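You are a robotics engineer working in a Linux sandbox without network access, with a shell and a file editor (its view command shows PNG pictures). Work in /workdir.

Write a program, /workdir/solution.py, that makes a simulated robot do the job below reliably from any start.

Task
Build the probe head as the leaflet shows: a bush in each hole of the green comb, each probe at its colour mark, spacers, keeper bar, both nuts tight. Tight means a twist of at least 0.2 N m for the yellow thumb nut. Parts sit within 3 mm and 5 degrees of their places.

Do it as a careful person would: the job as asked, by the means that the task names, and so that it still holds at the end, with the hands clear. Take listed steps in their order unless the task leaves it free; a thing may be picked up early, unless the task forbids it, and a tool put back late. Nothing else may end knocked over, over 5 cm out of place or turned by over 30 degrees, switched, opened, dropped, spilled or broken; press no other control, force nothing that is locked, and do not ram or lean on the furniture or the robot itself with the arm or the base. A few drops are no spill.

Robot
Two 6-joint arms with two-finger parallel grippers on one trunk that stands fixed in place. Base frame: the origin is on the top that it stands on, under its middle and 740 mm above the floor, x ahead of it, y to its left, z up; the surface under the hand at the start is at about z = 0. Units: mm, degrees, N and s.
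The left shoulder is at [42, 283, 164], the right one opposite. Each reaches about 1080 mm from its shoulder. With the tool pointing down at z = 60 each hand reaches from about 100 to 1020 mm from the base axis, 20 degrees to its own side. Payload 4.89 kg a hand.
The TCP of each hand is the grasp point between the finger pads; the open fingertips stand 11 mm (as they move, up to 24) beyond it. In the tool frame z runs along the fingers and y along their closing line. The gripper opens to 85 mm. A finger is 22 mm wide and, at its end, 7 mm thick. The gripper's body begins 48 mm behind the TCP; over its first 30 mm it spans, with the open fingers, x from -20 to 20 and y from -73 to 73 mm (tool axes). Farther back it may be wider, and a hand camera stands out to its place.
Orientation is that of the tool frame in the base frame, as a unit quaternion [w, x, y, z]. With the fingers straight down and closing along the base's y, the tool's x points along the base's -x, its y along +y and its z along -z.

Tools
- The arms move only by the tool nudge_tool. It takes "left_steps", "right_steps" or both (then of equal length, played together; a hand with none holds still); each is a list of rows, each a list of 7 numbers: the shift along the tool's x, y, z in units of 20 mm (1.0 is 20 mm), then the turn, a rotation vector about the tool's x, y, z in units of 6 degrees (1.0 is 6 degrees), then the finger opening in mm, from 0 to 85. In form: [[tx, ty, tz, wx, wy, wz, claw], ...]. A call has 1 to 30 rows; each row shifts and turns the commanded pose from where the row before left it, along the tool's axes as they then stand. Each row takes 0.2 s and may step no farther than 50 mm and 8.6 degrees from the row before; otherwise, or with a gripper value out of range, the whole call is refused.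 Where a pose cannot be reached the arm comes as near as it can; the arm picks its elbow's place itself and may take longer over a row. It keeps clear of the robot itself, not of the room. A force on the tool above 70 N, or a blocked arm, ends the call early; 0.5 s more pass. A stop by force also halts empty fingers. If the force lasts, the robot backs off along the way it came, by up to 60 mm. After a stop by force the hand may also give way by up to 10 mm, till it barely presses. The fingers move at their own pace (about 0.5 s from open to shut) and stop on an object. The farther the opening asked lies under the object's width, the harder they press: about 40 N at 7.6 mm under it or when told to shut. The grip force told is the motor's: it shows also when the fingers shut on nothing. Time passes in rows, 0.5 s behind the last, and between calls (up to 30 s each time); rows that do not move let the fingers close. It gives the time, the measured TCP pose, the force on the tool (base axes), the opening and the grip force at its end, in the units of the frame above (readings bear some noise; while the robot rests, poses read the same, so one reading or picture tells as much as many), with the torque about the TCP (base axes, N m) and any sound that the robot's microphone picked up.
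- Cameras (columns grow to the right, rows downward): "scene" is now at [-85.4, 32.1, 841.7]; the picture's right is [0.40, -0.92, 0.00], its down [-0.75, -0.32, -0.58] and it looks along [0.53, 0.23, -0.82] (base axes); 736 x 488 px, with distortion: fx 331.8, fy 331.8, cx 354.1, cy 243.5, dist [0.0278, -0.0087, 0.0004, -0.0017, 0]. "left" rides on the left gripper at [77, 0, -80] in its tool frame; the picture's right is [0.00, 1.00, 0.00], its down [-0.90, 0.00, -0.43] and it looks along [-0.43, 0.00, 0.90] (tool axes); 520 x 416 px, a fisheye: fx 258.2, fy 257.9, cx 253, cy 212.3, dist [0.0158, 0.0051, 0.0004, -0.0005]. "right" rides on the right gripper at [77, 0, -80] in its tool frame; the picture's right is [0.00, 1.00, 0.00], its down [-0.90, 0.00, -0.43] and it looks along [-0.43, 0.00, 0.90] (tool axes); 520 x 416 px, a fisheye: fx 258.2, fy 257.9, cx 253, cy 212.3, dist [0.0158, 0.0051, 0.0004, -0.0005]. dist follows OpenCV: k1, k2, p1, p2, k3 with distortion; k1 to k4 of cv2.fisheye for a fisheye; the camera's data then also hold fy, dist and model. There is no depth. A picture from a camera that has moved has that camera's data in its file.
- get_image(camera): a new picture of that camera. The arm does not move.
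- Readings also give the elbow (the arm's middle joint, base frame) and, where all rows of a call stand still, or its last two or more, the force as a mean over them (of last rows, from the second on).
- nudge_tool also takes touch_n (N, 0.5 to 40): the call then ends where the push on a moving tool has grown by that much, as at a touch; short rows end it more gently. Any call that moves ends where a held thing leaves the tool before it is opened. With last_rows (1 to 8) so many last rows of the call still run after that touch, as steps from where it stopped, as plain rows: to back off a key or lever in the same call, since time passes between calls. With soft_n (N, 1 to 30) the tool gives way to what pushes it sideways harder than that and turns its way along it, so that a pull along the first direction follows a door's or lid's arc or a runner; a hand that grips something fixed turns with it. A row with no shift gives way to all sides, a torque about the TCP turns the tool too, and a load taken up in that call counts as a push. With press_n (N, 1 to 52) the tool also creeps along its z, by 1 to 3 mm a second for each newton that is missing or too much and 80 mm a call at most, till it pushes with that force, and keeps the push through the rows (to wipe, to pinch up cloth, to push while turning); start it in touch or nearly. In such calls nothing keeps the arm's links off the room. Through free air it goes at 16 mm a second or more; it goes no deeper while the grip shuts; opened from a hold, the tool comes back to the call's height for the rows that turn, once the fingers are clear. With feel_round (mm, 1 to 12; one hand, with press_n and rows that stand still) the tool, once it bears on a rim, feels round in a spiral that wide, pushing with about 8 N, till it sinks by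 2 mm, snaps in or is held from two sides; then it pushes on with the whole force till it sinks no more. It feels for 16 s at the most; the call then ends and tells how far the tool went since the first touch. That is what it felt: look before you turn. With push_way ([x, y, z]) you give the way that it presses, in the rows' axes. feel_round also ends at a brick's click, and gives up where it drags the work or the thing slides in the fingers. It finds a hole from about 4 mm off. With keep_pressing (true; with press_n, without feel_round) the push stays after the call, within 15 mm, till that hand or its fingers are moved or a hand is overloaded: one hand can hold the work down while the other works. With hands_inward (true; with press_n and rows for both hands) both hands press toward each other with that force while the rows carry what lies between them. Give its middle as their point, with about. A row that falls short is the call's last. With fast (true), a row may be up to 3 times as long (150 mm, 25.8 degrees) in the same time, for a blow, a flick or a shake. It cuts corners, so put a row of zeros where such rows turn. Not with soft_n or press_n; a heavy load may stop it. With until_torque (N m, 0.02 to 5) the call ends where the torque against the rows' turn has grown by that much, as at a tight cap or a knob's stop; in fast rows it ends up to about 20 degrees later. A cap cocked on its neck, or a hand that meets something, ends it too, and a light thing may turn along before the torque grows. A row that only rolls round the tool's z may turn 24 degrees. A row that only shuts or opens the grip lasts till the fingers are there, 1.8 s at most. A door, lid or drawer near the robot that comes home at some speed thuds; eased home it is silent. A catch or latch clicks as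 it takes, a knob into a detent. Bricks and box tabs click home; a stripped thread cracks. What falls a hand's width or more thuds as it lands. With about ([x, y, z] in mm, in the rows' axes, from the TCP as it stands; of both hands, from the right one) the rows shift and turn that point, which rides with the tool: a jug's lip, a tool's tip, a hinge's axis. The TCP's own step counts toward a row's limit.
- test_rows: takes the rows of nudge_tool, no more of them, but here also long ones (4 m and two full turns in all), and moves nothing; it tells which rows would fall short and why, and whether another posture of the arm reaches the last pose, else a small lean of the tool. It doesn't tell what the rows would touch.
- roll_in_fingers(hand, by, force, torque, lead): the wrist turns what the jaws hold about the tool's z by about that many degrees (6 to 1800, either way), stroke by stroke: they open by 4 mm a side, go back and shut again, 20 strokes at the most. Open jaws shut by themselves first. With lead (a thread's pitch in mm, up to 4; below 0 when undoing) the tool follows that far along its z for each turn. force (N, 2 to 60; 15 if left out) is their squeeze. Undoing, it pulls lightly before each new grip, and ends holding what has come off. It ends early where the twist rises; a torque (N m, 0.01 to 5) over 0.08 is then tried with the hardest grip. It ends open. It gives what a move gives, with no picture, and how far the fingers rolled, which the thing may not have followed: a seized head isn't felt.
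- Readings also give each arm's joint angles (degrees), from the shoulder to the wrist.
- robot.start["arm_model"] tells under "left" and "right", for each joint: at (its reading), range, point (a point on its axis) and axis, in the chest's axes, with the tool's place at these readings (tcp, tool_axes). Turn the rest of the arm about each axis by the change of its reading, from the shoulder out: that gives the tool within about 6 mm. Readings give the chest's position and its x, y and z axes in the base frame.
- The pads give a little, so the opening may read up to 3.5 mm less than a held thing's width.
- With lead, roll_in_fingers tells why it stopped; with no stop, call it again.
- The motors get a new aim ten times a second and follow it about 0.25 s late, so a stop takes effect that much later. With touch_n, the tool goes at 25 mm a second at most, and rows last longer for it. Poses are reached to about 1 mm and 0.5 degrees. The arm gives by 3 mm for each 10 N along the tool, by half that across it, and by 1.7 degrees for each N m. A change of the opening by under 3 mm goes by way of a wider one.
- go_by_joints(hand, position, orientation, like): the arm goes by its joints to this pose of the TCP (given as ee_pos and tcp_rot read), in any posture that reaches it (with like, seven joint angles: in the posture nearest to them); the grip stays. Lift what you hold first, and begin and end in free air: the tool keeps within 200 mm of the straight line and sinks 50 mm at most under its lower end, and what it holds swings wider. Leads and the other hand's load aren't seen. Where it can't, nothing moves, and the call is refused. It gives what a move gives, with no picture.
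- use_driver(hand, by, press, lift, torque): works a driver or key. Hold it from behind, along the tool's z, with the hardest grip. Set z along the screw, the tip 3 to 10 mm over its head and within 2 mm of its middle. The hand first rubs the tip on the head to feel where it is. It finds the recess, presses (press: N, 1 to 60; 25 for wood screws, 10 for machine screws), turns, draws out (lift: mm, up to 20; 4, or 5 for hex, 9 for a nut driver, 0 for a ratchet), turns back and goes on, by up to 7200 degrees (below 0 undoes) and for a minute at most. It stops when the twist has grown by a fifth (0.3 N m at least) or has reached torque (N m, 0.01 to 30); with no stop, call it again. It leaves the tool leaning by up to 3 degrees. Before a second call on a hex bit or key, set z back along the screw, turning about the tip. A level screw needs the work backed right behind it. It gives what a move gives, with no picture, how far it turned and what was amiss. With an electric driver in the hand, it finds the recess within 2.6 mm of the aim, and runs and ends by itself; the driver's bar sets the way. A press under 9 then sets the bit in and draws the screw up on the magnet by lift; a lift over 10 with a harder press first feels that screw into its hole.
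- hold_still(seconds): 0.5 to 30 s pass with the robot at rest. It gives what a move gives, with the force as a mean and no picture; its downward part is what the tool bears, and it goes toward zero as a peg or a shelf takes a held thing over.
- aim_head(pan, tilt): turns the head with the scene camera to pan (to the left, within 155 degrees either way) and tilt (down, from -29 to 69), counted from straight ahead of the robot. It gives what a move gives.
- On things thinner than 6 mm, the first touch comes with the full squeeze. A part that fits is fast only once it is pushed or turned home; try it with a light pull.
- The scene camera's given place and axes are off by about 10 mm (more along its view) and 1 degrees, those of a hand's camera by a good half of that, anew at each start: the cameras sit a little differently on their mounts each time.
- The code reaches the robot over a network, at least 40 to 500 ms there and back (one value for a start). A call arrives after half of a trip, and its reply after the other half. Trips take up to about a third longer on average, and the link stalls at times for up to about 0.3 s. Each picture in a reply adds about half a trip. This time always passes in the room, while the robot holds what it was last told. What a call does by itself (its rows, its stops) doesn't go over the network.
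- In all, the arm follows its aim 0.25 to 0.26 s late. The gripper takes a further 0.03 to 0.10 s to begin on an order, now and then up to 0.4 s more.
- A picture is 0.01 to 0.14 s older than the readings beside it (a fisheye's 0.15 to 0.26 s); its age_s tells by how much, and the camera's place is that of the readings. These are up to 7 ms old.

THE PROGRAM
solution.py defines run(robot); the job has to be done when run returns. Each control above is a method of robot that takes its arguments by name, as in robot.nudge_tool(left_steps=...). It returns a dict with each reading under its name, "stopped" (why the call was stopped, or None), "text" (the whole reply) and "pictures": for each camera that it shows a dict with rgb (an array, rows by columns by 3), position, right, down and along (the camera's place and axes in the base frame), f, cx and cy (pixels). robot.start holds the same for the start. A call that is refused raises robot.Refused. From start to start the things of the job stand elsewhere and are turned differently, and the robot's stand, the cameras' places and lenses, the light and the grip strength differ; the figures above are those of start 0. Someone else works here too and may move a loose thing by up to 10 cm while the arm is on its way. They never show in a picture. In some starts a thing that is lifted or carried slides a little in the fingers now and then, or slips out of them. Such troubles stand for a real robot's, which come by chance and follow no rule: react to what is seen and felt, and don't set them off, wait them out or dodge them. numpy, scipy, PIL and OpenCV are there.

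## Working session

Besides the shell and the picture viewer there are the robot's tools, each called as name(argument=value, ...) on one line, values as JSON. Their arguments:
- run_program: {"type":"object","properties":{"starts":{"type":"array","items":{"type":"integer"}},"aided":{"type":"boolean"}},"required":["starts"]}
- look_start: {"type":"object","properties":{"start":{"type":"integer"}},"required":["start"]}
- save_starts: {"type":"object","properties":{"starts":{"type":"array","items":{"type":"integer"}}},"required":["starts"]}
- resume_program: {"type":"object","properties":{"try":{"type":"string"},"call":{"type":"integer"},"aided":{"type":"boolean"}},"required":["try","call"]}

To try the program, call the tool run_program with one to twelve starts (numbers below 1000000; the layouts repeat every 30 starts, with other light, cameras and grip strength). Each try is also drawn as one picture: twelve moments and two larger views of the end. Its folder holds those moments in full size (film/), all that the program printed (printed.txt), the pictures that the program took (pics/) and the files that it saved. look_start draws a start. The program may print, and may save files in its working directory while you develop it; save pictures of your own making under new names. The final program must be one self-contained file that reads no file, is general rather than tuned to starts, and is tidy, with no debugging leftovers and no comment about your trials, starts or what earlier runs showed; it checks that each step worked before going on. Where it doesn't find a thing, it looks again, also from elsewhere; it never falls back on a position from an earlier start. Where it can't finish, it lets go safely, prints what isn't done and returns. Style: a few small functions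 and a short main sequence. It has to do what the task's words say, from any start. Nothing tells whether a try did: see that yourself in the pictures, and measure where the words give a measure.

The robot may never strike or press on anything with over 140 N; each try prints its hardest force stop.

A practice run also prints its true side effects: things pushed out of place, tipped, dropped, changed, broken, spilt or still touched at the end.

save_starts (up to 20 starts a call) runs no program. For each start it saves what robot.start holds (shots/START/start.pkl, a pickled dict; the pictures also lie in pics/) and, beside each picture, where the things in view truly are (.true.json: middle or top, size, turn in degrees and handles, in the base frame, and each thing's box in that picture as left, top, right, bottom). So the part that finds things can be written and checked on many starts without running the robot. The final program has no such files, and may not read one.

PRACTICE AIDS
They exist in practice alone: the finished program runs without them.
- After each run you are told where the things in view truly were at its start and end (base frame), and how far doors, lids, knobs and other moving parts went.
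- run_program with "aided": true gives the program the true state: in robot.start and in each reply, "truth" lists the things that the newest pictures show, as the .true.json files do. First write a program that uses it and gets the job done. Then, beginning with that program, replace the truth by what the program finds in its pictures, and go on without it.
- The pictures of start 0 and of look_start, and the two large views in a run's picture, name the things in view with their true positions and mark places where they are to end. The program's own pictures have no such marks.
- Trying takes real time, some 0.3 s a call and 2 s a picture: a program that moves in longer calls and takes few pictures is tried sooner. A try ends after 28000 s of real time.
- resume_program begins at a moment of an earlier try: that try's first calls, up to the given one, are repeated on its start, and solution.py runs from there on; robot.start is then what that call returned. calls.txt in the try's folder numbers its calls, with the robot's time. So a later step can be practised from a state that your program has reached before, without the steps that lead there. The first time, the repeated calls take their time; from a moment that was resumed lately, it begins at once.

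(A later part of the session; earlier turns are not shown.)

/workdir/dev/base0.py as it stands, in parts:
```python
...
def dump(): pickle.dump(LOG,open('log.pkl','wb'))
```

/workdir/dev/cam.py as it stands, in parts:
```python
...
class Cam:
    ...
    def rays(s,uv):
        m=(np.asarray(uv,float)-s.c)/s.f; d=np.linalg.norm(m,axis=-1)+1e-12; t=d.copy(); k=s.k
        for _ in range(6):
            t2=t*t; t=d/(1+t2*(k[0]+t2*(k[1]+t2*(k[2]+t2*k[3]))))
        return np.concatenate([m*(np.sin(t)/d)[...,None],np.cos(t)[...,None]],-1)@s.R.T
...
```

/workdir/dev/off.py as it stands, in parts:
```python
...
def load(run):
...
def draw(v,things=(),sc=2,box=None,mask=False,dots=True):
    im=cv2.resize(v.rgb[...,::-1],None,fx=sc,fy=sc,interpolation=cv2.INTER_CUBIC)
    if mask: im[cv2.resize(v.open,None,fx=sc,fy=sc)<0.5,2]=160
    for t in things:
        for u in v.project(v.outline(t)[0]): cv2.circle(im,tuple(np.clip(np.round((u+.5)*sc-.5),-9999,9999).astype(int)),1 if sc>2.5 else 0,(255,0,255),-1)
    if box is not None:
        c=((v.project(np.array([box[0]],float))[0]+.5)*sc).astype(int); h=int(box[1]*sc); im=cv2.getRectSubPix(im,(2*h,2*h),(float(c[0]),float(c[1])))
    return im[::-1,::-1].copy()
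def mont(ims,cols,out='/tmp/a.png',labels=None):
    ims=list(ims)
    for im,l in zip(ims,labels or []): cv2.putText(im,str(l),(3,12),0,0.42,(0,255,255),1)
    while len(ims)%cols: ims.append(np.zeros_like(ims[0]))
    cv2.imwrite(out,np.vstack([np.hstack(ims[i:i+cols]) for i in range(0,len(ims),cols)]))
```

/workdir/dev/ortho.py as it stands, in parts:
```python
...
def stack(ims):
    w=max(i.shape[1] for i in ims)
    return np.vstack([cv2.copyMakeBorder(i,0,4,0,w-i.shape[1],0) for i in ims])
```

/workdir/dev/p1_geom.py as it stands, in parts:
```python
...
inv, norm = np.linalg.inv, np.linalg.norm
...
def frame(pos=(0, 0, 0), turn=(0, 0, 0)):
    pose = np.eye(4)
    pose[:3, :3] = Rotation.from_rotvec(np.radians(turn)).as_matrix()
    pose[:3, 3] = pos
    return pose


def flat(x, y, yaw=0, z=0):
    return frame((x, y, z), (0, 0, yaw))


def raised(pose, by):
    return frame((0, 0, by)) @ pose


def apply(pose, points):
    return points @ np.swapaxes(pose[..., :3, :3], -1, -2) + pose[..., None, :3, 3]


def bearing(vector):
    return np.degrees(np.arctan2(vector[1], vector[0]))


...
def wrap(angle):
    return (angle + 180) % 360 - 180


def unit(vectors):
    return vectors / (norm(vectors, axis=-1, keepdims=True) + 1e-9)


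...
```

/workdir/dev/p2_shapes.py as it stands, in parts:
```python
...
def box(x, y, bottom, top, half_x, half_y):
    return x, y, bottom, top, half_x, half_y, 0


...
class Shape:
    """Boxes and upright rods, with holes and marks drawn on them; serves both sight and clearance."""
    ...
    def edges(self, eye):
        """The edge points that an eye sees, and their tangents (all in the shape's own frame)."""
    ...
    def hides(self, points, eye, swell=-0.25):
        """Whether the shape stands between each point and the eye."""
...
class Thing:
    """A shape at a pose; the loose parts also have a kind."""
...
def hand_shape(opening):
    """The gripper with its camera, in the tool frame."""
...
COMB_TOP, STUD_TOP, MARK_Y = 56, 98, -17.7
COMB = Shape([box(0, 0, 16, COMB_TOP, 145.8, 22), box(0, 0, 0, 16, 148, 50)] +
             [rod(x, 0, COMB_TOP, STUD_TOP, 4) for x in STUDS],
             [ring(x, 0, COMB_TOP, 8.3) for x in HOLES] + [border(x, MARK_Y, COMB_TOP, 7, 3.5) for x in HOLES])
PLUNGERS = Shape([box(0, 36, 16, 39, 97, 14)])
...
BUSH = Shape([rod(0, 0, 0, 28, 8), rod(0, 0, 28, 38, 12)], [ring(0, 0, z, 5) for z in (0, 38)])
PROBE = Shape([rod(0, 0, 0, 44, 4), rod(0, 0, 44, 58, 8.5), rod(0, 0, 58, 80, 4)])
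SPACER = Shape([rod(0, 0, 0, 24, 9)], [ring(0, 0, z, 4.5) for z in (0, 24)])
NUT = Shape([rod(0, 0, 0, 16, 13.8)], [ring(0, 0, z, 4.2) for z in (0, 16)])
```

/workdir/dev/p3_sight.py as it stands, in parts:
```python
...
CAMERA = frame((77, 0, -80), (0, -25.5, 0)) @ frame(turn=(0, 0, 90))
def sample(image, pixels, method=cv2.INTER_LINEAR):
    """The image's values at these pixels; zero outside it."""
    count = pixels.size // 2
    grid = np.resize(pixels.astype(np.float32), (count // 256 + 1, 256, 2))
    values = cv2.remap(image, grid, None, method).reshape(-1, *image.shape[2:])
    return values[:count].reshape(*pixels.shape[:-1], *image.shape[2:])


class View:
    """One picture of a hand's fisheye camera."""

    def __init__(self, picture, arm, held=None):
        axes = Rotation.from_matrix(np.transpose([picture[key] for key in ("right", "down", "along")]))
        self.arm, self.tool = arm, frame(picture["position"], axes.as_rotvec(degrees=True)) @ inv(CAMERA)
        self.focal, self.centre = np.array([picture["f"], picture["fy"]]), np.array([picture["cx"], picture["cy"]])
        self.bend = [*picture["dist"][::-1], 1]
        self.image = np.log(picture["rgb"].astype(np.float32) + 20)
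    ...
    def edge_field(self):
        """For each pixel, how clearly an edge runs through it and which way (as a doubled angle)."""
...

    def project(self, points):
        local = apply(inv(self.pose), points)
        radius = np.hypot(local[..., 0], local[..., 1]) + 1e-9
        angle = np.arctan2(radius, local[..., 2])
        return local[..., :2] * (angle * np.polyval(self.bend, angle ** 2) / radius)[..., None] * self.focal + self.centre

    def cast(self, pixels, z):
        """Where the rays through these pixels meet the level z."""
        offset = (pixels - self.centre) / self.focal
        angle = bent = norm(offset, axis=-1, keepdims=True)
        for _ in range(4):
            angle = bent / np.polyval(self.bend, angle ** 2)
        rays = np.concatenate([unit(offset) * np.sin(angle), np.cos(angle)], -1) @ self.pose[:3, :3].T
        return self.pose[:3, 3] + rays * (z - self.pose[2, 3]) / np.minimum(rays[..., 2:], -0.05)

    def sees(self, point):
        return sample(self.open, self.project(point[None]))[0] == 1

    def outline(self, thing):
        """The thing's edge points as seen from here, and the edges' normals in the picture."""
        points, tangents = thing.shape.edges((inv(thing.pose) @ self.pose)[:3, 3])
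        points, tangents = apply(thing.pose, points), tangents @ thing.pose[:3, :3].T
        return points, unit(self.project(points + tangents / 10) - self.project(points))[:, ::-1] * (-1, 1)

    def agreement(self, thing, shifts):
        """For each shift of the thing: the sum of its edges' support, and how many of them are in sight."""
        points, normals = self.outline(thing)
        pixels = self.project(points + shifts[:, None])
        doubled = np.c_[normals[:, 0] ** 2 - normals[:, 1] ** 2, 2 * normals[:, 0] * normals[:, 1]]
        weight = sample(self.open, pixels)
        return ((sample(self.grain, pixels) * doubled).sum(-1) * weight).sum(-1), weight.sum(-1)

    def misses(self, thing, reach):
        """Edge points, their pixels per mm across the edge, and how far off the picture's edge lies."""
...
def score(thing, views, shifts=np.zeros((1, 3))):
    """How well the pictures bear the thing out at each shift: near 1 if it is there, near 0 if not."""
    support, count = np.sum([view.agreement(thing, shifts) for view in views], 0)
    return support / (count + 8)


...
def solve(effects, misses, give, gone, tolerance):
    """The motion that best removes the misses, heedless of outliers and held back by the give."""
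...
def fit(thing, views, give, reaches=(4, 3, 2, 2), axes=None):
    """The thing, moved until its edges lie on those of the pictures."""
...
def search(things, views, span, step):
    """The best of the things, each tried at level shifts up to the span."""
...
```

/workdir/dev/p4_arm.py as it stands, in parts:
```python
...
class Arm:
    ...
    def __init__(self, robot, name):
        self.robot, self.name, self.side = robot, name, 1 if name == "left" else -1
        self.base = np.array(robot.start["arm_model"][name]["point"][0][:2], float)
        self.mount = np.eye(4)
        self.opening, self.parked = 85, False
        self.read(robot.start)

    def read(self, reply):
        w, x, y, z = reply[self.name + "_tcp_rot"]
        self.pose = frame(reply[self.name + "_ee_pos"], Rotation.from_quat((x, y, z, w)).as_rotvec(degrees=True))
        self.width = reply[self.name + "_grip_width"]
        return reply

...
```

View /tmp/a.png

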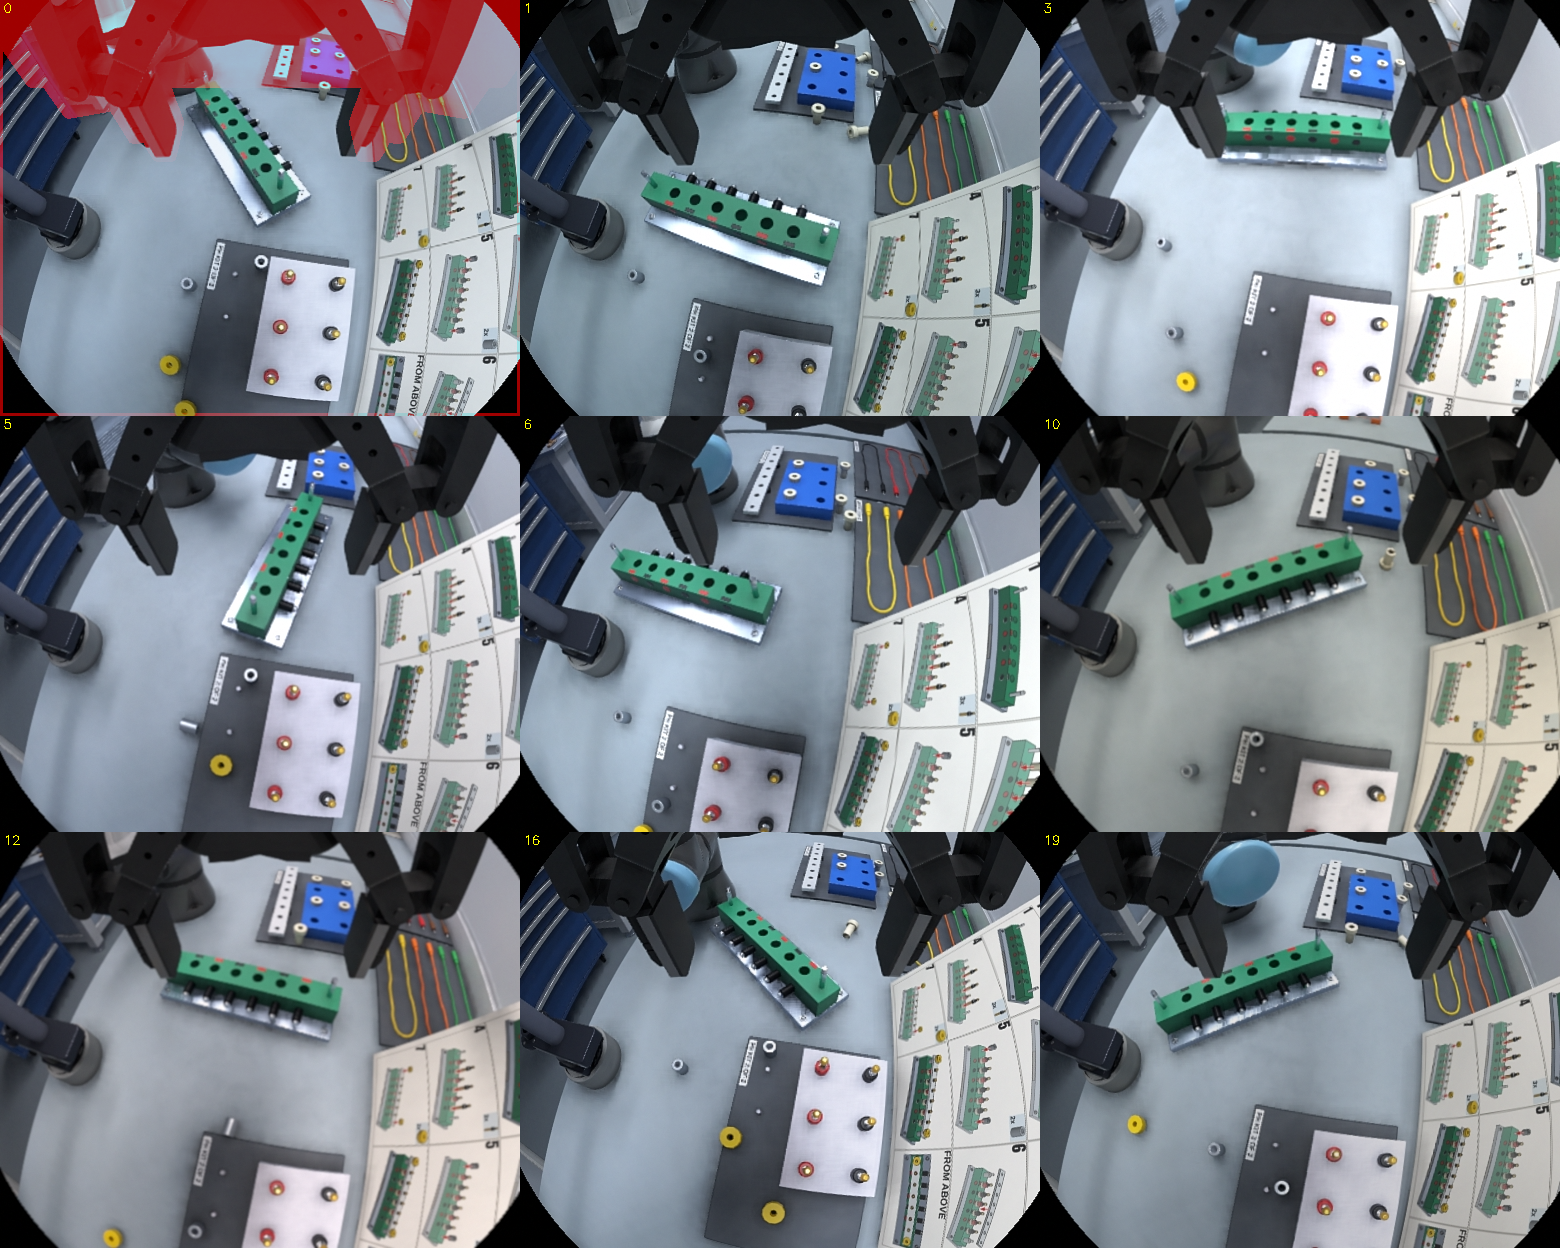

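```bash
cd /workdir; python3 - <<'E'
import re
s=open('dev/p3_sight.py').read()
a=s.index('class View:'); b=s.index('    def project(')
s=s[:a]+'''def edge_field(image, noise=None):
    """For each pixel, how clearly an edge runs through it and which way (as a doubled angle); and the noise."""
    smooth = cv2.GaussianBlur(image, None, 0.7)
    dx, dy = (cv2.Sobel(smooth, -1, *order, scale=1 / 8) for order in ((1, 0), (0, 1)))
    field = np.dstack([(dx * dx - dy * dy).sum(2), (2 * dx * dy).sum(2), (dx * dx + dy * dy).sum(2)])
    field = cv2.GaussianBlur(field, None, 0.7)
    noise = noise or float(np.sqrt(np.percentile(field[20:250, 80:-80, 2], 25)))
    return field[..., :2] / (field[..., 2:] + (3 * noise) ** 2), noise


def doubled(normals):
    return np.c_[normals[:, 0] ** 2 - normals[:, 1] ** 2, 2 * normals[:, 0] * normals[:, 1]]


class View:
    """One picture of a hand's fisheye camera."""

    def __init__(self, picture, arm):
        axes = Rotation.from_matrix(np.transpose([picture[key] for key in ("right", "down", "along")]))
        self.arm, self.tool = arm, frame(picture["position"], axes.as_rotvec(degrees=True)) @ inv(CAMERA)
        self.focal, self.centre = np.array([picture["f"], picture["fy"]]), np.array([picture["cx"], picture["cy"]])
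        self.bend = [*picture["dist"][::-1], 1]
        self.image = np.log(picture["rgb"].astype(np.float32) + 20)
        self.field, self.noise = edge_field(self.image)
        self.fingers = Thing(Shape(hand_shape(arm.width).solids[:-3]), self.tool)
        self.mask()

    @property
    def pose(self):
        return self.tool @ CAMERA @ self.arm.mount

    def mask(self, *things):
        """Leaves out the picture's rim and what the fingers and these things cover."""
        height, width = self.image.shape[:2]
        pixels = np.stack(np.meshgrid(np.arange(1.5, width, 4), np.arange(1.5, height, 4)), -1)
        eye, shut = self.pose[:3, 3], norm(pixels - self.centre, axis=-1) > 1.06 * self.focal[0]
        for thing in (self.fingers, *things):
            local = apply(inv(thing.pose), np.vstack([eye, eye + 400 * self.rays(pixels).reshape(-1, 3)]))
            shut |= thing.shape.hides(local[1:], local[0], swell=1).reshape(shut.shape)
        shut[[0, -1]] = shut[:, [0, -1]] = True
        self.open = cv2.resize((~shut).astype(np.float32), (width, height)).round()
        return self

'''+s[b:]
a=s.index('    def cast('); b=s.index('    def sees(')
s=s[:a]+'''    def rays(self, pixels):
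        offset = (pixels - self.centre) / self.focal
        angle = bent = norm(offset, axis=-1, keepdims=True)
        for _ in range(4):
            angle = bent / np.polyval(self.bend, angle ** 2)
        return np.concatenate([unit(offset) * np.sin(angle), np.cos(angle)], -1) @ self.pose[:3, :3].T

'''+s[b:]
s=s.replace('''        doubled = np.c_[normals[:, 0] ** 2 - normals[:, 1] ** 2, 2 * normals[:, 0] * normals[:, 1]]
''','').replace('sample(self.grain, pixels) * doubled)','sample(self.field, pixels) * doubled(normals))')
s+='''
class Survey:
    """Several views laid over one another on level planes, to find things anywhere in an area."""

    def __init__(self, views, corner, far_corner, step=1.25):
        self.views, self.step, self.levels = views, step, {}
        self.grid = np.stack(np.meshgrid(*[np.arange(a, b, step) for a, b in zip(corner, far_corner)]), -1)

    def level(self, z):
        """The views' mean edge field on the plane at this height."""
        if z not in self.levels:
            points = np.dstack([self.grid, np.full(self.grid.shape[:2], z)])
            total, weights = 0, 0.2
            for view in self.views:
                pixels = view.project(points).astype(np.float32)
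                steepness = unit(view.pose[:3, 3] - points)[..., 2:].astype(np.float32)
                weight = cv2.remap(view.open, pixels, None, cv2.INTER_LINEAR)[..., None] * steepness.clip(0) ** 3
                field, _ = edge_field(cv2.remap(view.image, pixels, None, cv2.INTER_LINEAR), view.noise)
                total, weights = total + field * weight, weights + weight
            self.levels[z] = cv2.split(total / weights)
        return self.levels[z]

    def match(self, thing):
        """How well the thing's outline from above fits when it is shifted to each place of the area."""
        points, tangents = thing.shape.edges((inv(thing.pose) @ (0, 0, 1e5, 1))[:3])
        points, tangents = apply(thing.pose, points), tangents @ thing.pose[:3, :3].T
        level = np.percentile(points[:, 2], 75)
        keep = (np.abs(points[:, 2] - level) < 9) & (np.abs(tangents[:, 2]) < 0.7)
        cells = (points[keep, :2] / self.step).round().astype(int)
        half = np.abs(cells).max()
        kernel = np.zeros((2 * half + 1, 2 * half + 1, 2), np.float32)
        np.add.at(kernel, (cells[:, 1] + half, cells[:, 0] + half), -doubled(unit(tangents[keep, :2])) / len(cells))
        return sum(cv2.filter2D(field, -1, part, borderType=cv2.BORDER_CONSTANT)
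                   for field, part in zip(self.level(4 * round(level / 4)), cv2.split(kernel)))

    def peaks(self, things, count):
        """The likeliest places, each with the thing (given at the origin) that suits it best."""
        best, which = np.zeros(self.grid.shape[:2], np.float32), np.zeros(self.grid.shape[:2], int)
        for index, thing in enumerate(things):
            match = self.match(thing)
            which[match > best], best = index, np.maximum(best, match)
        tops = np.argwhere((best > 0.12) & (best == cv2.dilate(best, np.ones((13, 13)))))
        tops = sorted(map(tuple, tops), key=lambda top: -best[top])[:count]
        return [Thing(things[which[top]].shape, flat(*self.grid[top]) @ things[which[top]].pose,
                      things[which[top]].kind, best[top]) for top in tops]


LEVEL = (10, 10, 0, 0, 0, 10)


def find_flat(shape, z, views, corner, far_corner):
    """Finds a large thing that lies level with its foot at height z."""
    guesses = Survey(views, corner, far_corner, 3).peaks([Thing(shape, flat(0, 0, yaw, z)) for yaw in range(0, 180, 3)], 5)
    turned = [Thing(shape, guess.pose @ flat(0, 0, yaw)) for guess in guesses for yaw in (0, 180)]
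    return max((fit(guess, views, LEVEL) for guess in turned), key=lambda thing: thing.score, default=None)


def calibrate(arm, comb, views):
    """Works out how the camera sits on the hand from views of the comb; gives the comb's true pose."""
    seen = []
    for view in views:
        own = search([Thing(comb.shape, comb.pose @ flat(0, 0, yaw, z)) for yaw in (-4, -2, 0, 2, 4) for z in (-6, 0, 6)],
                     [view], 24, 2)
        own = fit(own, [view], (8, 8, 8, 2, 2, 3), (5, 4, 3, 2, 2))
        points = view.misses(own, 2)[0]
        if own.score > 0.35:
            seen.append((view, apply(inv(own.pose), points), view.project(points)))

    def errors(x):
        arm.mount = frame(x[:3], x[3:6])
        return np.concatenate([(view.project(apply(comb.pose @ flat(*x[6:]), points)) - pixels).ravel()
                               for view, points, pixels in seen] + [x[:6] / (5, 5, 5, 1, 1, 1)])

    x = least_squares(errors, np.zeros(9), loss="cauchy", f_scale=0.7).x
    spread = np.median(np.abs(errors(x)))
    comb = fit(Thing(comb.shape, comb.pose @ flat(*x[6:])), [view.mask() for view in views], LEVEL, (2, 2))
    return comb, len(seen), spread, x

'''
open('dev/p3_sight.py','w').write(s)
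E
cat > /tmp/t.py <<'E'
exec(open('/workdir/dev/off.py').read())
M={}
for s in (0,1,3,5,6,10,12,16,19):
    arms,views,log=load(f'007_start{s}')
    t=time.time(); c=find_flat(COMB,0,views[:1],(0,-100),(480,450)); t=time.time()-t
    tr=[t for t in log[0][2]['truth'] if 'comb' in t['name']][0]
    print(s,'first',c.pose[:2,3]-tr['centre'][:2],'%.1f %.2f %.1fs'%(wrap(bearing(c.pose[:,0])-tr['yaw']),c.score,t))
    for n in ('right','left'):
        vs=[v for v in views if v.tag=='calib' and v.arm.name==n]
        if not vs: continue
        if n=='left':
            tr=[t for t in vs[0].truth if 'comb' in t['name']][0]; c=Thing(COMB,flat(*tr['centre'][:2],tr['yaw']))
        t=time.time(); c,k,sp,x=calibrate(arms[n],c,vs); t=time.time()-t
        print('   ',n,x[:6],k,'sp %.2f'%sp,c.pose[:2,3]-tr['centre'][:2],'%.1f %.2f %.1fs'%(wrap(bearing(c.pose[:,0])-tr['yaw']),c.score,t),np.array([score(c,[v])[0] for v in vs]),'noise %.4f'%vs[0].noise)
        M[s,n]=arms[n].mount
        if s==5 and n=='right': mont([draw(v,[c],sc=1.5,mask=True) for v in vs],2)
pickle.dump(M,open('/workdir/dev/mounts.pkl','wb'))
E
python3 /tmp/t.py
```

```text
0 first [-4.6  -6.25] -0.7 0.55 0.6s
    right [ -5.44  -2.1  -11.1   -0.62  -0.14  -0.23] 4 sp 0.07 [-0.44 -0.03] -0.2 0.80 3.3s [0.82 0.77 0.8  0.76] noise 0.0066
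    left [ -6.42   3.15 -13.38   0.19   0.41   0.12] 4 sp 0.10 [-0.28 -1.19] 0.4 0.79 3.1s [0.78 0.75 0.82 0.74] noise 0.0045
1 first [ 0.72 -1.59] -0.6 0.65 0.6s
    right [-2.15  5.13 -4.68  0.33  0.34  0.01] 4 sp 0.11 [-0.61  0.68] -0.3 0.81 3.4s [0.79 0.82 0.8  0.77] noise 0.0054
    left [ 2.35 -3.11 13.03  0.06  0.24  0.32] 4 sp 0.13 [-1.37  0.66] -0.2 0.82 3.4s [0.8  0.83 0.81 0.81] noise 0.0067
3 first [ 2.61 -6.05] 0.4 0.56 0.6s
    right [ 1.98 -0.18 -8.88 -0.28 -0.11  0.37] 4 sp 0.10 [0.18 0.66] -0.1 0.81 4.1s [0.76 0.82 0.82 0.8 ] noise 0.0061
    left [ 4.94  0.92  2.25 -0.28 -0.59  0.52] 4 sp 0.09 [-0.92  1.06] -0.3 0.82 3.8s [0.82 0.85 0.79 0.79] noise 0.0062
5 first [-0.04 -1.09] -0.0 0.72 0.6s
    right [-4.08  2.33 -7.    0.47  0.41 -0.18] 4 sp 0.11 [ 0.46 -0.11] 0.1 0.80 3.5s [0.76 0.8  0.79 0.79] noise 0.0074
    left [-1.23  0.58  5.83 -0.   -0.5  -0.37] 4 sp 0.10 [1.69 0.09] -0.0 0.80 3.6s [0.81 0.73 0.83 0.77] noise 0.0043
6 first [7.53 1.74] 0.9 0.65 0.6s
    right [10.98 -1.57  2.77 -0.07 -0.11  0.42] 4 sp 0.09 [-0.84  0.28] 0.3 0.80 3.6s [0.81 0.79 0.78 0.78] noise 0.0080
    left [ -0.95   2.61 -10.88   0.41  -0.09  -0.43] 4 sp 0.07 [ 0.1  -1.27] 0.3 0.82 3.7s [0.83 0.79 0.82 0.76] noise 0.0071
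10 first [-0.75 -0.13] -0.9 0.55 1.1s
    right [ 0.42 -1.67 11.49 -0.63  0.06 -0.24] 4 sp 0.18 [-0.44 -0.16] -0.4 0.84 3.8s [0.8  0.85 0.83 0.82] noise 0.0061
    left [ 2.45  1.15  0.21 -0.45  0.13 -0.65] 4 sp 0.18 [-0.84 -0.69] -0.3 0.80 3.6s [0.8  0.79 0.8  0.75] noise 0.0048
12 first [-4.52  2.58] 0.1 0.67 0.6s
    right [-2.41 -6.31 -9.13 -0.24 -0.01 -0.32] 4 sp 0.15 [-0.29 -0.63] 0.5 0.82 4.0s [0.78 0.86 0.82 0.78] noise 0.0060
    left [ -0.33  -4.22 -11.69  -0.59   0.19   0.  ] 4 sp 0.17 [1.41 0.52] 0.1 0.82 4.4s [0.77 0.8  0.88 0.78] noise 0.0073
16 first [1.96 9.17] 0.1 0.63 0.8s
    right [-1.67 -2.47  5.98  0.37  0.5  -0.13] 4 sp 0.08 [0.94 0.2 ] 0.1 0.83 3.7s [0.82 0.84 0.8  0.82] noise 0.0066
    left [-0.24  4.14  0.83 -0.12 -0.26  0.52] 4 sp 0.18 [-0.29  1.1 ] 0.2 0.81 3.7s [0.77 0.81 0.84 0.77] noise 0.0058
19 first [3.92 2.12] -0.5 0.64 1.1s
    right [ 3.7  -1.35  4.06 -0.01  0.54 -0.4 ] 4 sp 0.03 [1.06 0.65] 0.4 0.80 3.7s [0.8  0.78 0.78 0.78] noise 0.0086
    left [-0.01  0.36 -0.79  0.01 -0.52 -0.17] 4 sp 0.07 [4.43 0.82] -1.1 0.67 4.3s [0.47 0.47 0.47 0.47] noise 0.0061
```

View /tmp/a.png

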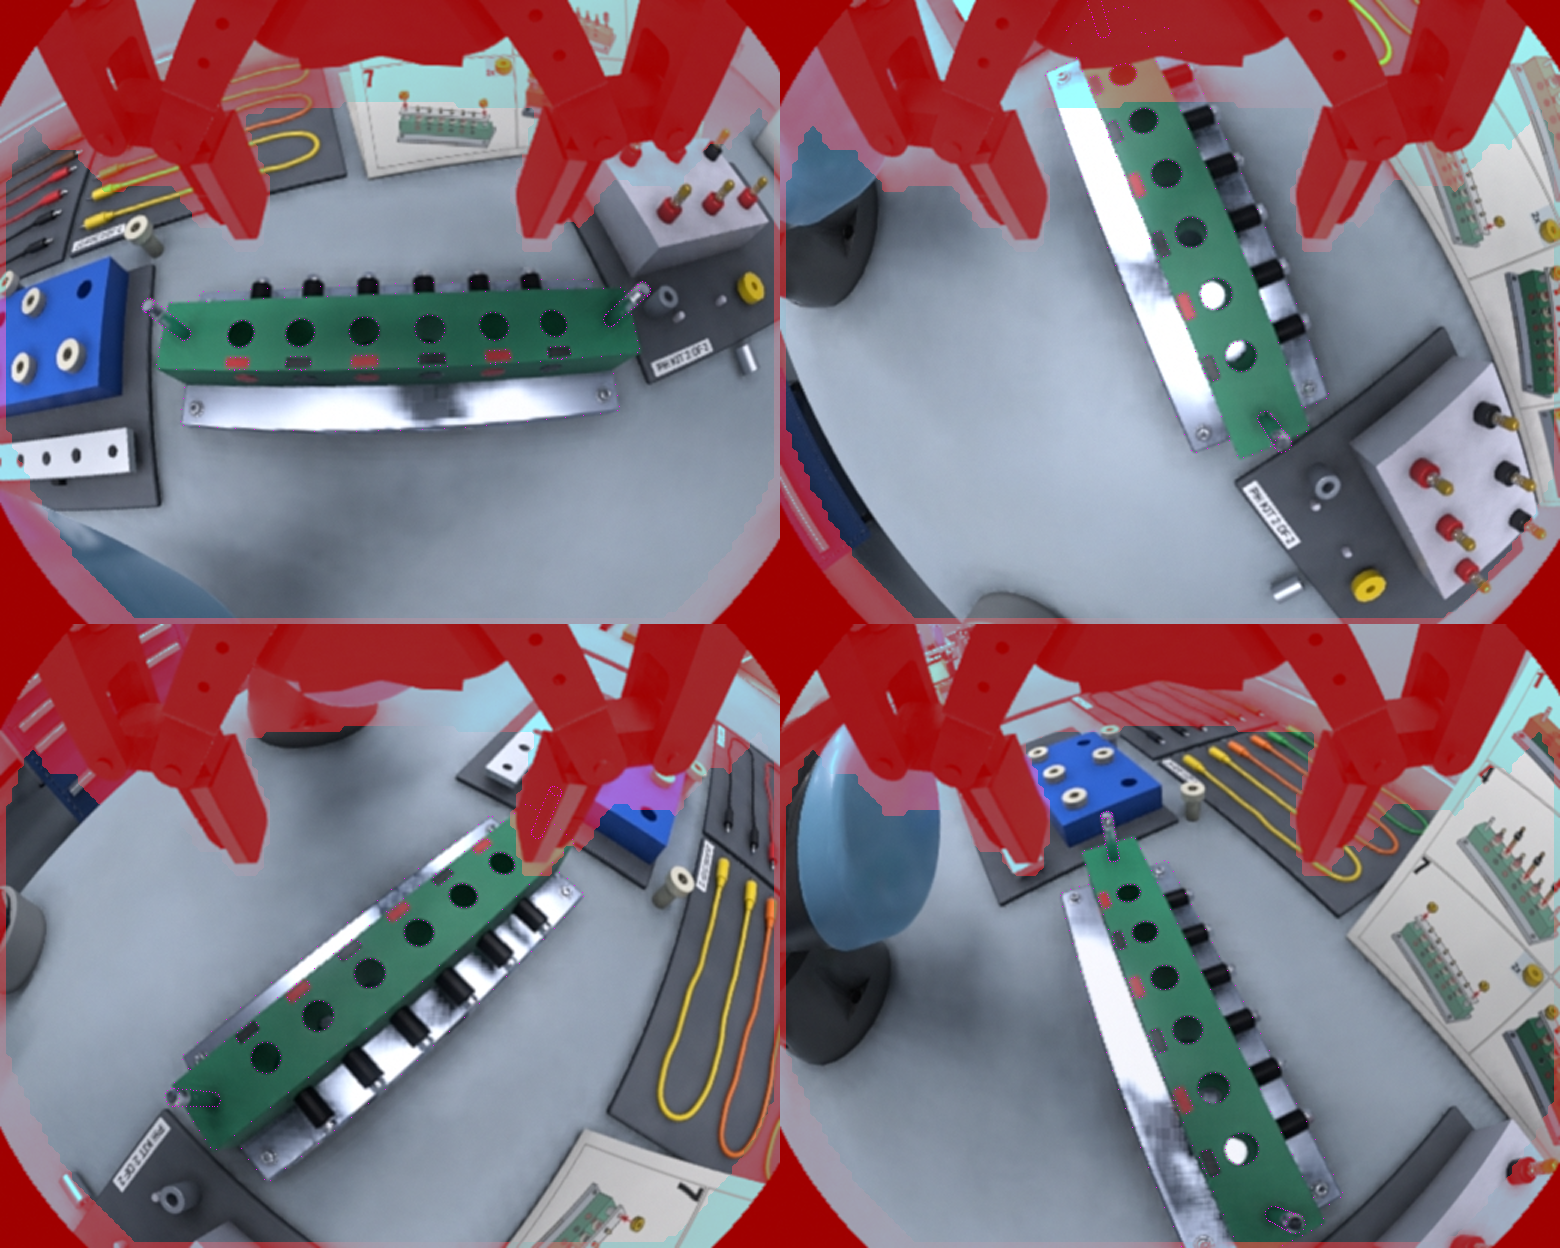

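```bash
cd /workdir; cat >> dev/off.py <<'E'
def loadc(s,run='007'):
    arms,views,log=load(f'{run}_start{s}'); M=pickle.load(open('/workdir/dev/mounts.pkl','rb'))
    for n in arms:
        if (s,n) in M: arms[n].mount=M[s,n]
    for v in views: v.mask()
    return arms,views,log
def tcomb(truth):
    tr=[t for t in truth if 'comb' in t['name']]
    return Thing(COMB,flat(*tr[0]['centre'][:2],tr[0]['yaw'])) if tr else None
E
cat > /tmp/t.py <<'E'
exec(open('/workdir/dev/off.py').read())
groups={'top long':lambda p:(p[:,2]>55.9)&(p[:,2]<56.1)&(np.abs(np.abs(p[:,1])-22)<.01),'top end':lambda p:(np.abs(np.abs(p[:,0])-145.8)<.01),
'plate+':lambda p:np.abs(p[:,1]-50)<.01,'plate-':lambda p:np.abs(p[:,1]+50)<.01,'plate end':lambda p:np.abs(np.abs(p[:,0])-148)<.01,
'holes':lambda p:(np.abs(p[:,1])<9)&(np.abs(p[:,0])<100),'marks':lambda p:(p[:,1]<-13)&(p[:,1]>-21.5)&(np.abs(p[:,0])<100),
'mark in':lambda p:np.abs(p[:,1]-MARK_Y-3.5)<.01,'mark out':lambda p:np.abs(p[:,1]-MARK_Y+3.5)<.01,'stud top':lambda p:(p[:,2]>97.9),'stud side':lambda p:(p[:,2]>57)&(p[:,2]<97.9)}
acc={k:[] for k in groups}
for s in (0,1,3,5,6,10,12,16):
    arms,views,log=loadc(s)
    for n in ('right','left'):
        vs=[v for v in views if v.tag=='calib' and v.arm.name==n]
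        c=fit(tcomb(vs[0].truth),vs,LEVEL)
        k=vs[-1].n; more=[v for v in views if v.arm.name==n and k<v.n<k+45 and v.tag!='moved' and v.sees(c.middle) and (n=='left' or v.n<min([w.n for w in views if w.tag=='moved']+[999]))][:5]
        out=[]
        for v in vs+more:
            f=fit(c,[v],LEVEL,(3,2,2)); out.append('%.1f,%.1f'%tuple(f.pose[:2,3]-c.pose[:2,3]))
        print(s,n,' '.join(out))
        for v in vs:
            P,sl,m=v.misses(c,3); p=apply(inv(c.pose),P); sl=sl@c.pose[:3,:3]
            for g,f in groups.items():
                i=f(p); q=p[i].copy()
                if g in('holes','marks'): q[:,0]=(q[:,0]+108)%36-18
                if g=='marks': q[:,1]-=MARK_Y
                if 'stud' in g: q[:,0]-=np.sign(q[:,0])*128
                if g in('top long','plate+','plate-','mark in','mark out'): q[:,0]=0
                if 'end' in g: q[:,1]=0
                o=unit(q*(1,1,0)); acc[g].append(np.c_[(sl[i]*o).sum(1),sl[i][:,2],m[i]])
for g in groups:
    a=np.vstack(acc[g]); x=solve(a[:,:2],a[:,2],(3,3),np.zeros(2),0.5); print(g,len(a),'outward,z',x,'res %.2f'%np.median(np.abs(a[:,2]-a[:,:2]@x)))
E
python3 /tmp/t.py
```

```text
0 right -0.0,0.0 0.0,0.0 0.1,-0.0 0.0,-0.0 0.1,-0.1 -0.6,0.8 -0.5,0.8
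0 left -0.0,-0.1 0.4,-0.0 0.1,0.0 -0.6,0.2 -0.0,0.4 -0.4,0.5 -0.2,0.7 -0.3,0.7
1 right -0.0,0.0 0.1,0.2 -0.0,-0.0 -0.1,-0.1 -0.7,0.6 -0.5,-0.0 -2.2,0.1 -0.1,-0.9 0.4,0.1
1 left -0.1,0.1 0.3,-0.3 -0.2,0.0 -0.1,0.1 -0.4,0.9 -0.6,2.7 -1.1,1.9 -0.2,1.3
3 right 0.1,-0.0 -0.1,0.0 -0.1,-0.1 0.1,0.0 -0.1,-0.1 -0.1,-0.1 -0.0,-0.1 -0.0,-0.1 1.5,1.1
3 left -0.0,0.0 0.2,-0.1 -0.0,0.0 -0.2,0.0 0.1,0.3 -0.2,0.3 -0.2,0.2 -0.5,-0.1
5 right -0.1,-0.1 0.1,0.1 0.1,0.0 -0.0,0.1 0.6,-0.6 -0.4,-0.1 -0.8,0.4 -1.2,0.5 -1.2,0.2
5 left -0.1,0.0 0.5,-0.1 -0.2,-0.0 -0.2,0.0 0.5,0.1 0.1,0.7 1.0,0.2
6 right 0.0,0.0 -0.0,0.0 0.0,-0.1 -0.0,0.0 0.0,0.2 -0.6,-0.6 -1.1,0.2 -1.1,0.5 -0.1,2.4
6 left -0.0,0.0 0.1,-0.1 -0.0,-0.1 -0.1,0.1 0.3,-0.2 0.8,-0.5 0.9,-1.3 1.0,-0.2
10 right -0.0,0.1 0.2,0.1 -0.2,-0.0 0.1,-0.3 0.3,-0.4 0.5,-0.4 0.4,-0.3 0.4,-0.3 0.0,1.3
10 left -0.0,0.1 0.4,-0.2 -0.2,-0.1 -0.2,0.2 0.2,-0.2 0.0,0.5 0.4,0.4 -0.1,-0.5
12 right 0.1,0.0 0.0,0.1 -0.0,0.0 -0.1,-0.4 0.1,0.0 0.1,-0.2 0.1,-0.1 0.1,-0.1 -1.2,0.4
12 left -0.1,0.1 0.7,-0.4 -0.2,-0.1 -0.0,0.2 0.8,0.4 0.4,2.1 0.9,1.3 1.0,0.4 0.7,0.0
16 right -0.1,-0.0 0.0,-0.2 -0.0,-0.0 0.1,0.2 0.4,-0.7 -0.8,-0.4 -0.4,0.5 -0.0,0.6 -0.4,0.1
16 left 0.0,0.1 0.4,-0.3 -0.2,0.1 -0.2,-0.0 0.9,0.0 0.4,1.7 1.3,1.8 0.1,0.5
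top long 2706 outward,z [-0.06 -0.43] res 0.28
top end 627 outward,z [ 0.28 -0.39] res 0.20
plate+ 1376 outward,z [-1.04  0.42] res 0.60
plate- 1416 outward,z [-1.08  0.07] res 0.39
plate end 621 outward,z [-0.81 -0.13] res 0.44
holes 7040 outward,z [-0.13  0.11] res 0.22
marks 4439 outward,z [0.02 0.29] res 0.34
mark in 1480 outward,z [0.16 0.45] res 0.26
mark out 1481 outward,z [ 0.34 -0.99] res 0.44
stud top 1297 outward,z [-0.71  0.06] res 0.44
stud side 2468 outward,z [-0.14 -0.44] res 0.25
```

```bash
cd /workdir; sed -i 's/box(0, 0, 16, COMB_TOP, 145.8, 22), box(0, 0, 0, 16, 148, 50)/box(0, 0, 16, COMB_TOP, 146, 22), box(0, 0, 0, 16, 147.2, 49)/; s/ring(x, 0, COMB_TOP, 8.3)/ring(x, 0, COMB_TOP, 8.2)/; s/border(x, MARK_Y, COMB_TOP, 7, 3.5)/border(x, MARK_Y, COMB_TOP, 7, 3.7)/' dev/p2_shapes.py
cat > /tmp/t.py <<'E'
exec(open('/workdir/dev/off.py').read())
for s in (0,1,5,6,10,12,16):
    arms,views,log=loadc(s)
    for n in ('right','left'):
        vs=[v for v in views if v.tag=='calib' and v.arm.name==n]; a=arms[n]
        c=fit(tcomb(vs[0].truth),vs,LEVEL)
        k=vs[-1].n; more=[v for v in views if v.arm.name==n and k<v.n<k+45 and v.tag!='moved' and v.sees(c.middle) and (n=='left' or v.n<min([w.n for w in views if w.tag=='moved']+[999]))][:5]
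        obs=[]
        for v in vs+more:
            f=fit(c,[v],(3,3,3,.5,.5,.5),(3,2,2)); P,sl,m=v.misses(f,2); nr=unit(v.project(P+0.0)*0+1)
            pts,nrm=v.outline(f); idx=[np.argmin(norm(pts-p,axis=1)) for p in P]
            obs.append((v,apply(inv(f.pose),P),v.project(P)+nrm[idx]*m[:,None],nrm[idx],v.focal.copy(),v.centre.copy()))
        m0=a.mount.copy(); line=f'{s} {n[0]} {len(obs)}'
        def err(y,free):
            x=np.zeros(15); x[free]=y; a.mount=m0@frame(x[:3],x[3:6]); r=[]
            for v,p,uv,nr,f,cc in obs:
                v.focal=f*(1+x[12]/100); v.centre=cc+x[13:15]
                r.append(((v.project(apply(frame(c.middle)@frame(x[6:9],x[9:12])@frame(-c.middle)@c.pose,p))-uv)*nr).sum(1))
            return np.concatenate(r)
        base=[0,1,2,3,4,5,6,7,11]
        for name,ex in (('b',[]),('z',[8]),('ztilt',[8,9,10]),('f',[12]),('fc',[12,13,14]),('all',[8,9,10,12,13,14])):
            r=least_squares(err,np.zeros(len(base+ex)),args=(base+ex,),loss='cauchy',f_scale=.4)
            line+=f' | {name} %.3f '%np.mean(np.log1p((r.fun/.4)**2))+np.array2string(r.x[9:],precision=1)
        err(np.zeros(9),base)
        print(line,(c.pose[:2,3]+r.x[6:8]-tcomb(vs[0].truth).pose[:2,3]).round(1))
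E
python3 /tmp/t.py
```

```text
0 r 7 | b 0.584 [] | z 0.583 [0.1] | ztilt 0.579 [ 0.1 -0.1 -0.1] | f 0.580 [-0.3] | fc 0.578 [-0.2 -1.2 -0.7] | all 0.573 [ 0.  -0.1 -0.1 -0.3 -1.2 -0.6] [-0.5 -0.1]
0 l 8 | b 0.726 [] | z 0.686 [-1.1] | ztilt 0.679 [-1.2 -0.1 -0.2] | f 0.725 [-0.1] | fc 0.722 [-0.2 -0.7 -1.6] | all 0.670 [-1.3 -0.1 -0.3 -0.2 -1.9 -2.7] [-0.3 -1.2]
1 r 9 | b 0.802 [] | z 0.800 [-0.2] | ztilt 0.791 [-0.2  0.3  0. ] | f 0.797 [-0.4] | fc 0.755 [-0.4  1.8 -2.7] | all 0.745 [-0.5  0.2  0.1 -0.   2.4 -2.8] [-0.7  0.6]
1 l 8 | b 0.753 [] | z 0.739 [-0.6] | ztilt 0.724 [-0.7  0.2  0.1] | f 0.750 [-0.2] | fc 0.747 [-0.2 -0.  -1.2] | all 0.712 [-0.9  0.2  0.2  0.2 -0.2 -2.3] [-1.4  0.7]
5 r 9 | b 0.783 [] | z 0.783 [0.] | ztilt 0.782 [ 0.  -0.  -0.1] | f 0.782 [-0.1] | fc 0.778 [-0.2 -1.3 -0.7] | all 0.777 [ 0.   0.  -0.1 -0.2 -1.3 -0.8] [0.5 0. ]
5 l 7 | b 0.881 [] | z 0.819 [-1.3] | ztilt 0.818 [-1.3  0.  -0.1] | f 0.872 [-0.5] | fc 0.868 [-0.5 -1.1  0.6] | all 0.810 [-1.3  0.  -0.1 -0.4 -1.9 -0.7] [ 1.6 -0.1]
6 r 9 | b 0.672 [] | z 0.660 [0.6] | ztilt 0.659 [ 0.6  0.  -0. ] | f 0.672 [-0.1] | fc 0.671 [-0.1  0.1 -0.5] | all 0.656 [ 0.6  0.  -0.1 -0.2  0.2 -0.5] [-0.8  0.3]
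6 l 8 | b 0.573 [] | z 0.569 [-0.4] | ztilt 0.568 [-0.4 -0.  -0. ] | f 0.573 [-0.1] | fc 0.571 [-0.1  0.1  0.9] | all 0.566 [-0.4 -0.  -0.1 -0.1 -0.2  0.9] [ 0.2 -1.3]
10 r 9 | b 0.786 [] | z 0.784 [-0.3] | ztilt 0.783 [-0.3 -0.1 -0. ] | f 0.786 [-0.1] | fc 0.775 [-0.1 -1.1 -2.9] | all 0.773 [-0.3 -0.  -0.   0.  -1.  -2.9] [-0.5 -0.2]
10 l 8 | b 0.956 [] | z 0.927 [-1.] | ztilt 0.924 [-1.   0.   0.1] | f 0.948 [-0.6] | fc 0.944 [-0.4  1.8 -0.2] | all 0.918 [-0.9  0.1  0.1 -0.2  1.6 -0.5] [-0.9 -0.6]
12 r 9 | b 0.865 [] | z 0.851 [-0.8] | ztilt 0.851 [-0.8 -0.  -0. ] | f 0.865 [0.] | fc 0.860 [ 0.1  1.4 -1.8] | all 0.844 [-0.9 -0.  -0.   0.5  1.6 -1.8] [-0.3 -0.6]
12 l 9 | b 0.651 [] | z 0.625 [-1.] | ztilt 0.625 [-1. -0. -0.] | f 0.651 [0.] | fc 0.647 [0.  1.  0.9] | all 0.617 [-1.1 -0.1  0.   0.2  1.5  0.1] [1.3 0.6]
16 r 9 | b 0.662 [] | z 0.639 [0.7] | ztilt 0.637 [ 0.7 -0.1  0. ] | f 0.661 [-0.2] | fc 0.652 [-0.1 -2.7 -0.5] | all 0.629 [ 0.7 -0.1  0.  -0.2 -1.9 -0.1] [0.9 0.1]
16 l 8 | b 0.849 [] | z 0.816 [-1.2] | ztilt 0.815 [-1.2  0.1  0.1] | f 0.838 [-0.7] | fc 0.831 [-0.7 -1.9  1. ] | all 0.807 [-1.   0.1  0.  -0.4 -1.7  0.4] [-0.4  1.2]
```

```bash
cd /workdir; python3 - <<'E'
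s=open('dev/p3_sight.py').read()
s=s.replace('''        self.arm, self.tool = arm, frame(picture["position"], axes.as_rotvec(degrees=True)) @ inv(CAMERA)
''','''        self.arm, self.told = arm, frame(picture["position"], axes.as_rotvec(degrees=True))
''')
s=s.replace('''        self.fingers = Thing(Shape(hand_shape(arm.width).solids[:-3]), self.tool)
''','''        self.fingers = Shape([*hand_shape(arm.width).solids[:6], box(0, 0, -90, -58, 20, 60)])
''')
s=s.replace('''    @property
    def pose(self):
        return self.tool @ CAMERA @ self.arm.mount
''','''    @property
    def tool(self):
        return raised(self.told, self.arm.level) @ inv(CAMERA)

    @property
    def pose(self):
        return raised(self.told, self.arm.level) @ self.arm.mount
''')
s=s.replace("for thing in (self.fingers, *things):","for thing in (Thing(self.fingers, self.tool), *things):")
s=s.replace('''        arm.mount = frame(x[:3], x[3:6])
        return np.concatenate([(view.project(apply(comb.pose @ flat(*x[6:]), points)) - pixels).ravel()
                               for view, points, pixels in seen] + [x[:6] / (5, 5, 5, 1, 1, 1)])

    x = least_squares(errors, np.zeros(9), loss="cauchy", f_scale=0.7).x''','''        arm.mount, arm.level = frame(x[:3], x[3:6]), x[6]
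        return np.concatenate([(view.project(apply(comb.pose @ flat(*x[7:]), points)) - pixels).ravel()
                               for view, points, pixels in seen] + [x[:7] / (5, 5, 5, 1, 1, 1, 1)])

    x = least_squares(errors, np.zeros(10), loss="cauchy", f_scale=0.7).x''').replace("comb.pose @ flat(*x[6:])","comb.pose @ flat(*x[7:])")
open('dev/p3_sight.py','w').write(s)
s=open('dev/p1_geom.py').read()
s=s.replace('''    return frame((0, 0, by)) @ pose
''','''    pose = pose.copy()
    pose[2, 3] += by
    return pose
''')
open('dev/p1_geom.py','w').write(s)
s=open('dev/p4_arm.py').read()
s=s.replace("self.mount = np.eye(4)","self.mount, self.level = np.eye(4), 0")
s=s.replace('''        self.pose = frame(reply[self.name + "_ee_pos"], Rotation.from_quat((x, y, z, w)).as_rotvec(degrees=True))
''','''        turn = Rotation.from_quat((x, y, z, w)).as_rotvec(degrees=True)
        self.pose = raised(frame(reply[self.name + "_ee_pos"], turn), self.level)
''')
open('dev/p4_arm.py','w').write(s)
s=open('dev/off.py').read()
s=s.replace("arms[n].mount=M[s,n]","arms[n].mount,arms[n].level=M[s,n]")
s+='''
SH={'bush':BUSH,'probe':PROBE,'spacer':SPACER,'nut':NUT}
def tparts(truth):
    out=[]
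    for t in truth:
        k=[k for k in SH if k in t['name'] and 'comb' not in t['name'] and 'board' not in t['name']]
        if k: out.append((k[0],np.array(t['centre'],float),t['yaw'],t['tilt'],t['name']))
    return out
def at(kind,mid,yaw=0,tilt=0):
    sh=SH[kind]; return Thing(sh,flat(mid[0],mid[1],yaw,mid[2])@frame(turn=(0,tilt,0))@frame((0,0,-sh.solids[:,3].max()/2)),kind)
'''
open('dev/off.py','w').write(s)
E
cat > /tmp/t.py <<'E'
exec(open('/workdir/dev/off.py').read())
M={}
for s in (0,1,3,5,6,10,12,16,19):
    arms,views,log=load(f'007_start{s}')
    for n in ('right','left'):
        vs=[v for v in views if v.tag=='calib' and v.arm.name==n]
        c,k,sp,x=calibrate(arms[n],tcomb(vs[0].truth),vs)
        M[s,n]=arms[n].mount,arms[n].level; print(s,n[0],'%.1f'%x[6],end='; ')
pickle.dump(M,open('/workdir/dev/mounts.pkl','wb'))
ims=[];lab=[]
for s,tags in ((5,('nut','spacer','probe','bush')),(10,('nut','spacer','probe','bush')),(1,('bush','spacer')),(12,('spacer',))):
    arms,views,log=loadc(s)
    for tag in tags:
        vs=[v for v in views if v.tag==tag]
        for v in (vs[:4] if tag in('spacer',) or s==1 else vs[:2]):
            p=(v.tool@(0,0,75,1))[:3]
            ims.append(draw(v,[],sc=2.5,box=(p,38))); lab.append(f'{s} {tag} {v.n}')
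mont(ims,8,labels=lab)
E
python3 /tmp/t.py
```

```text
0 r 0.1; 0 l 1.5; 1 r 0.5; 1 l 1.1; 3 r -0.9; 3 l 0.6; 5 r 0.1; 5 l 1.6; 6 r -0.1; 6 l 0.3; 10 r 0.5; 10 l 1.0; 12 r 0.9; 12 l 1.5; 16 r -0.4; 16 l 0.9; 19 r -0.1; 19 l -0.0; 
```

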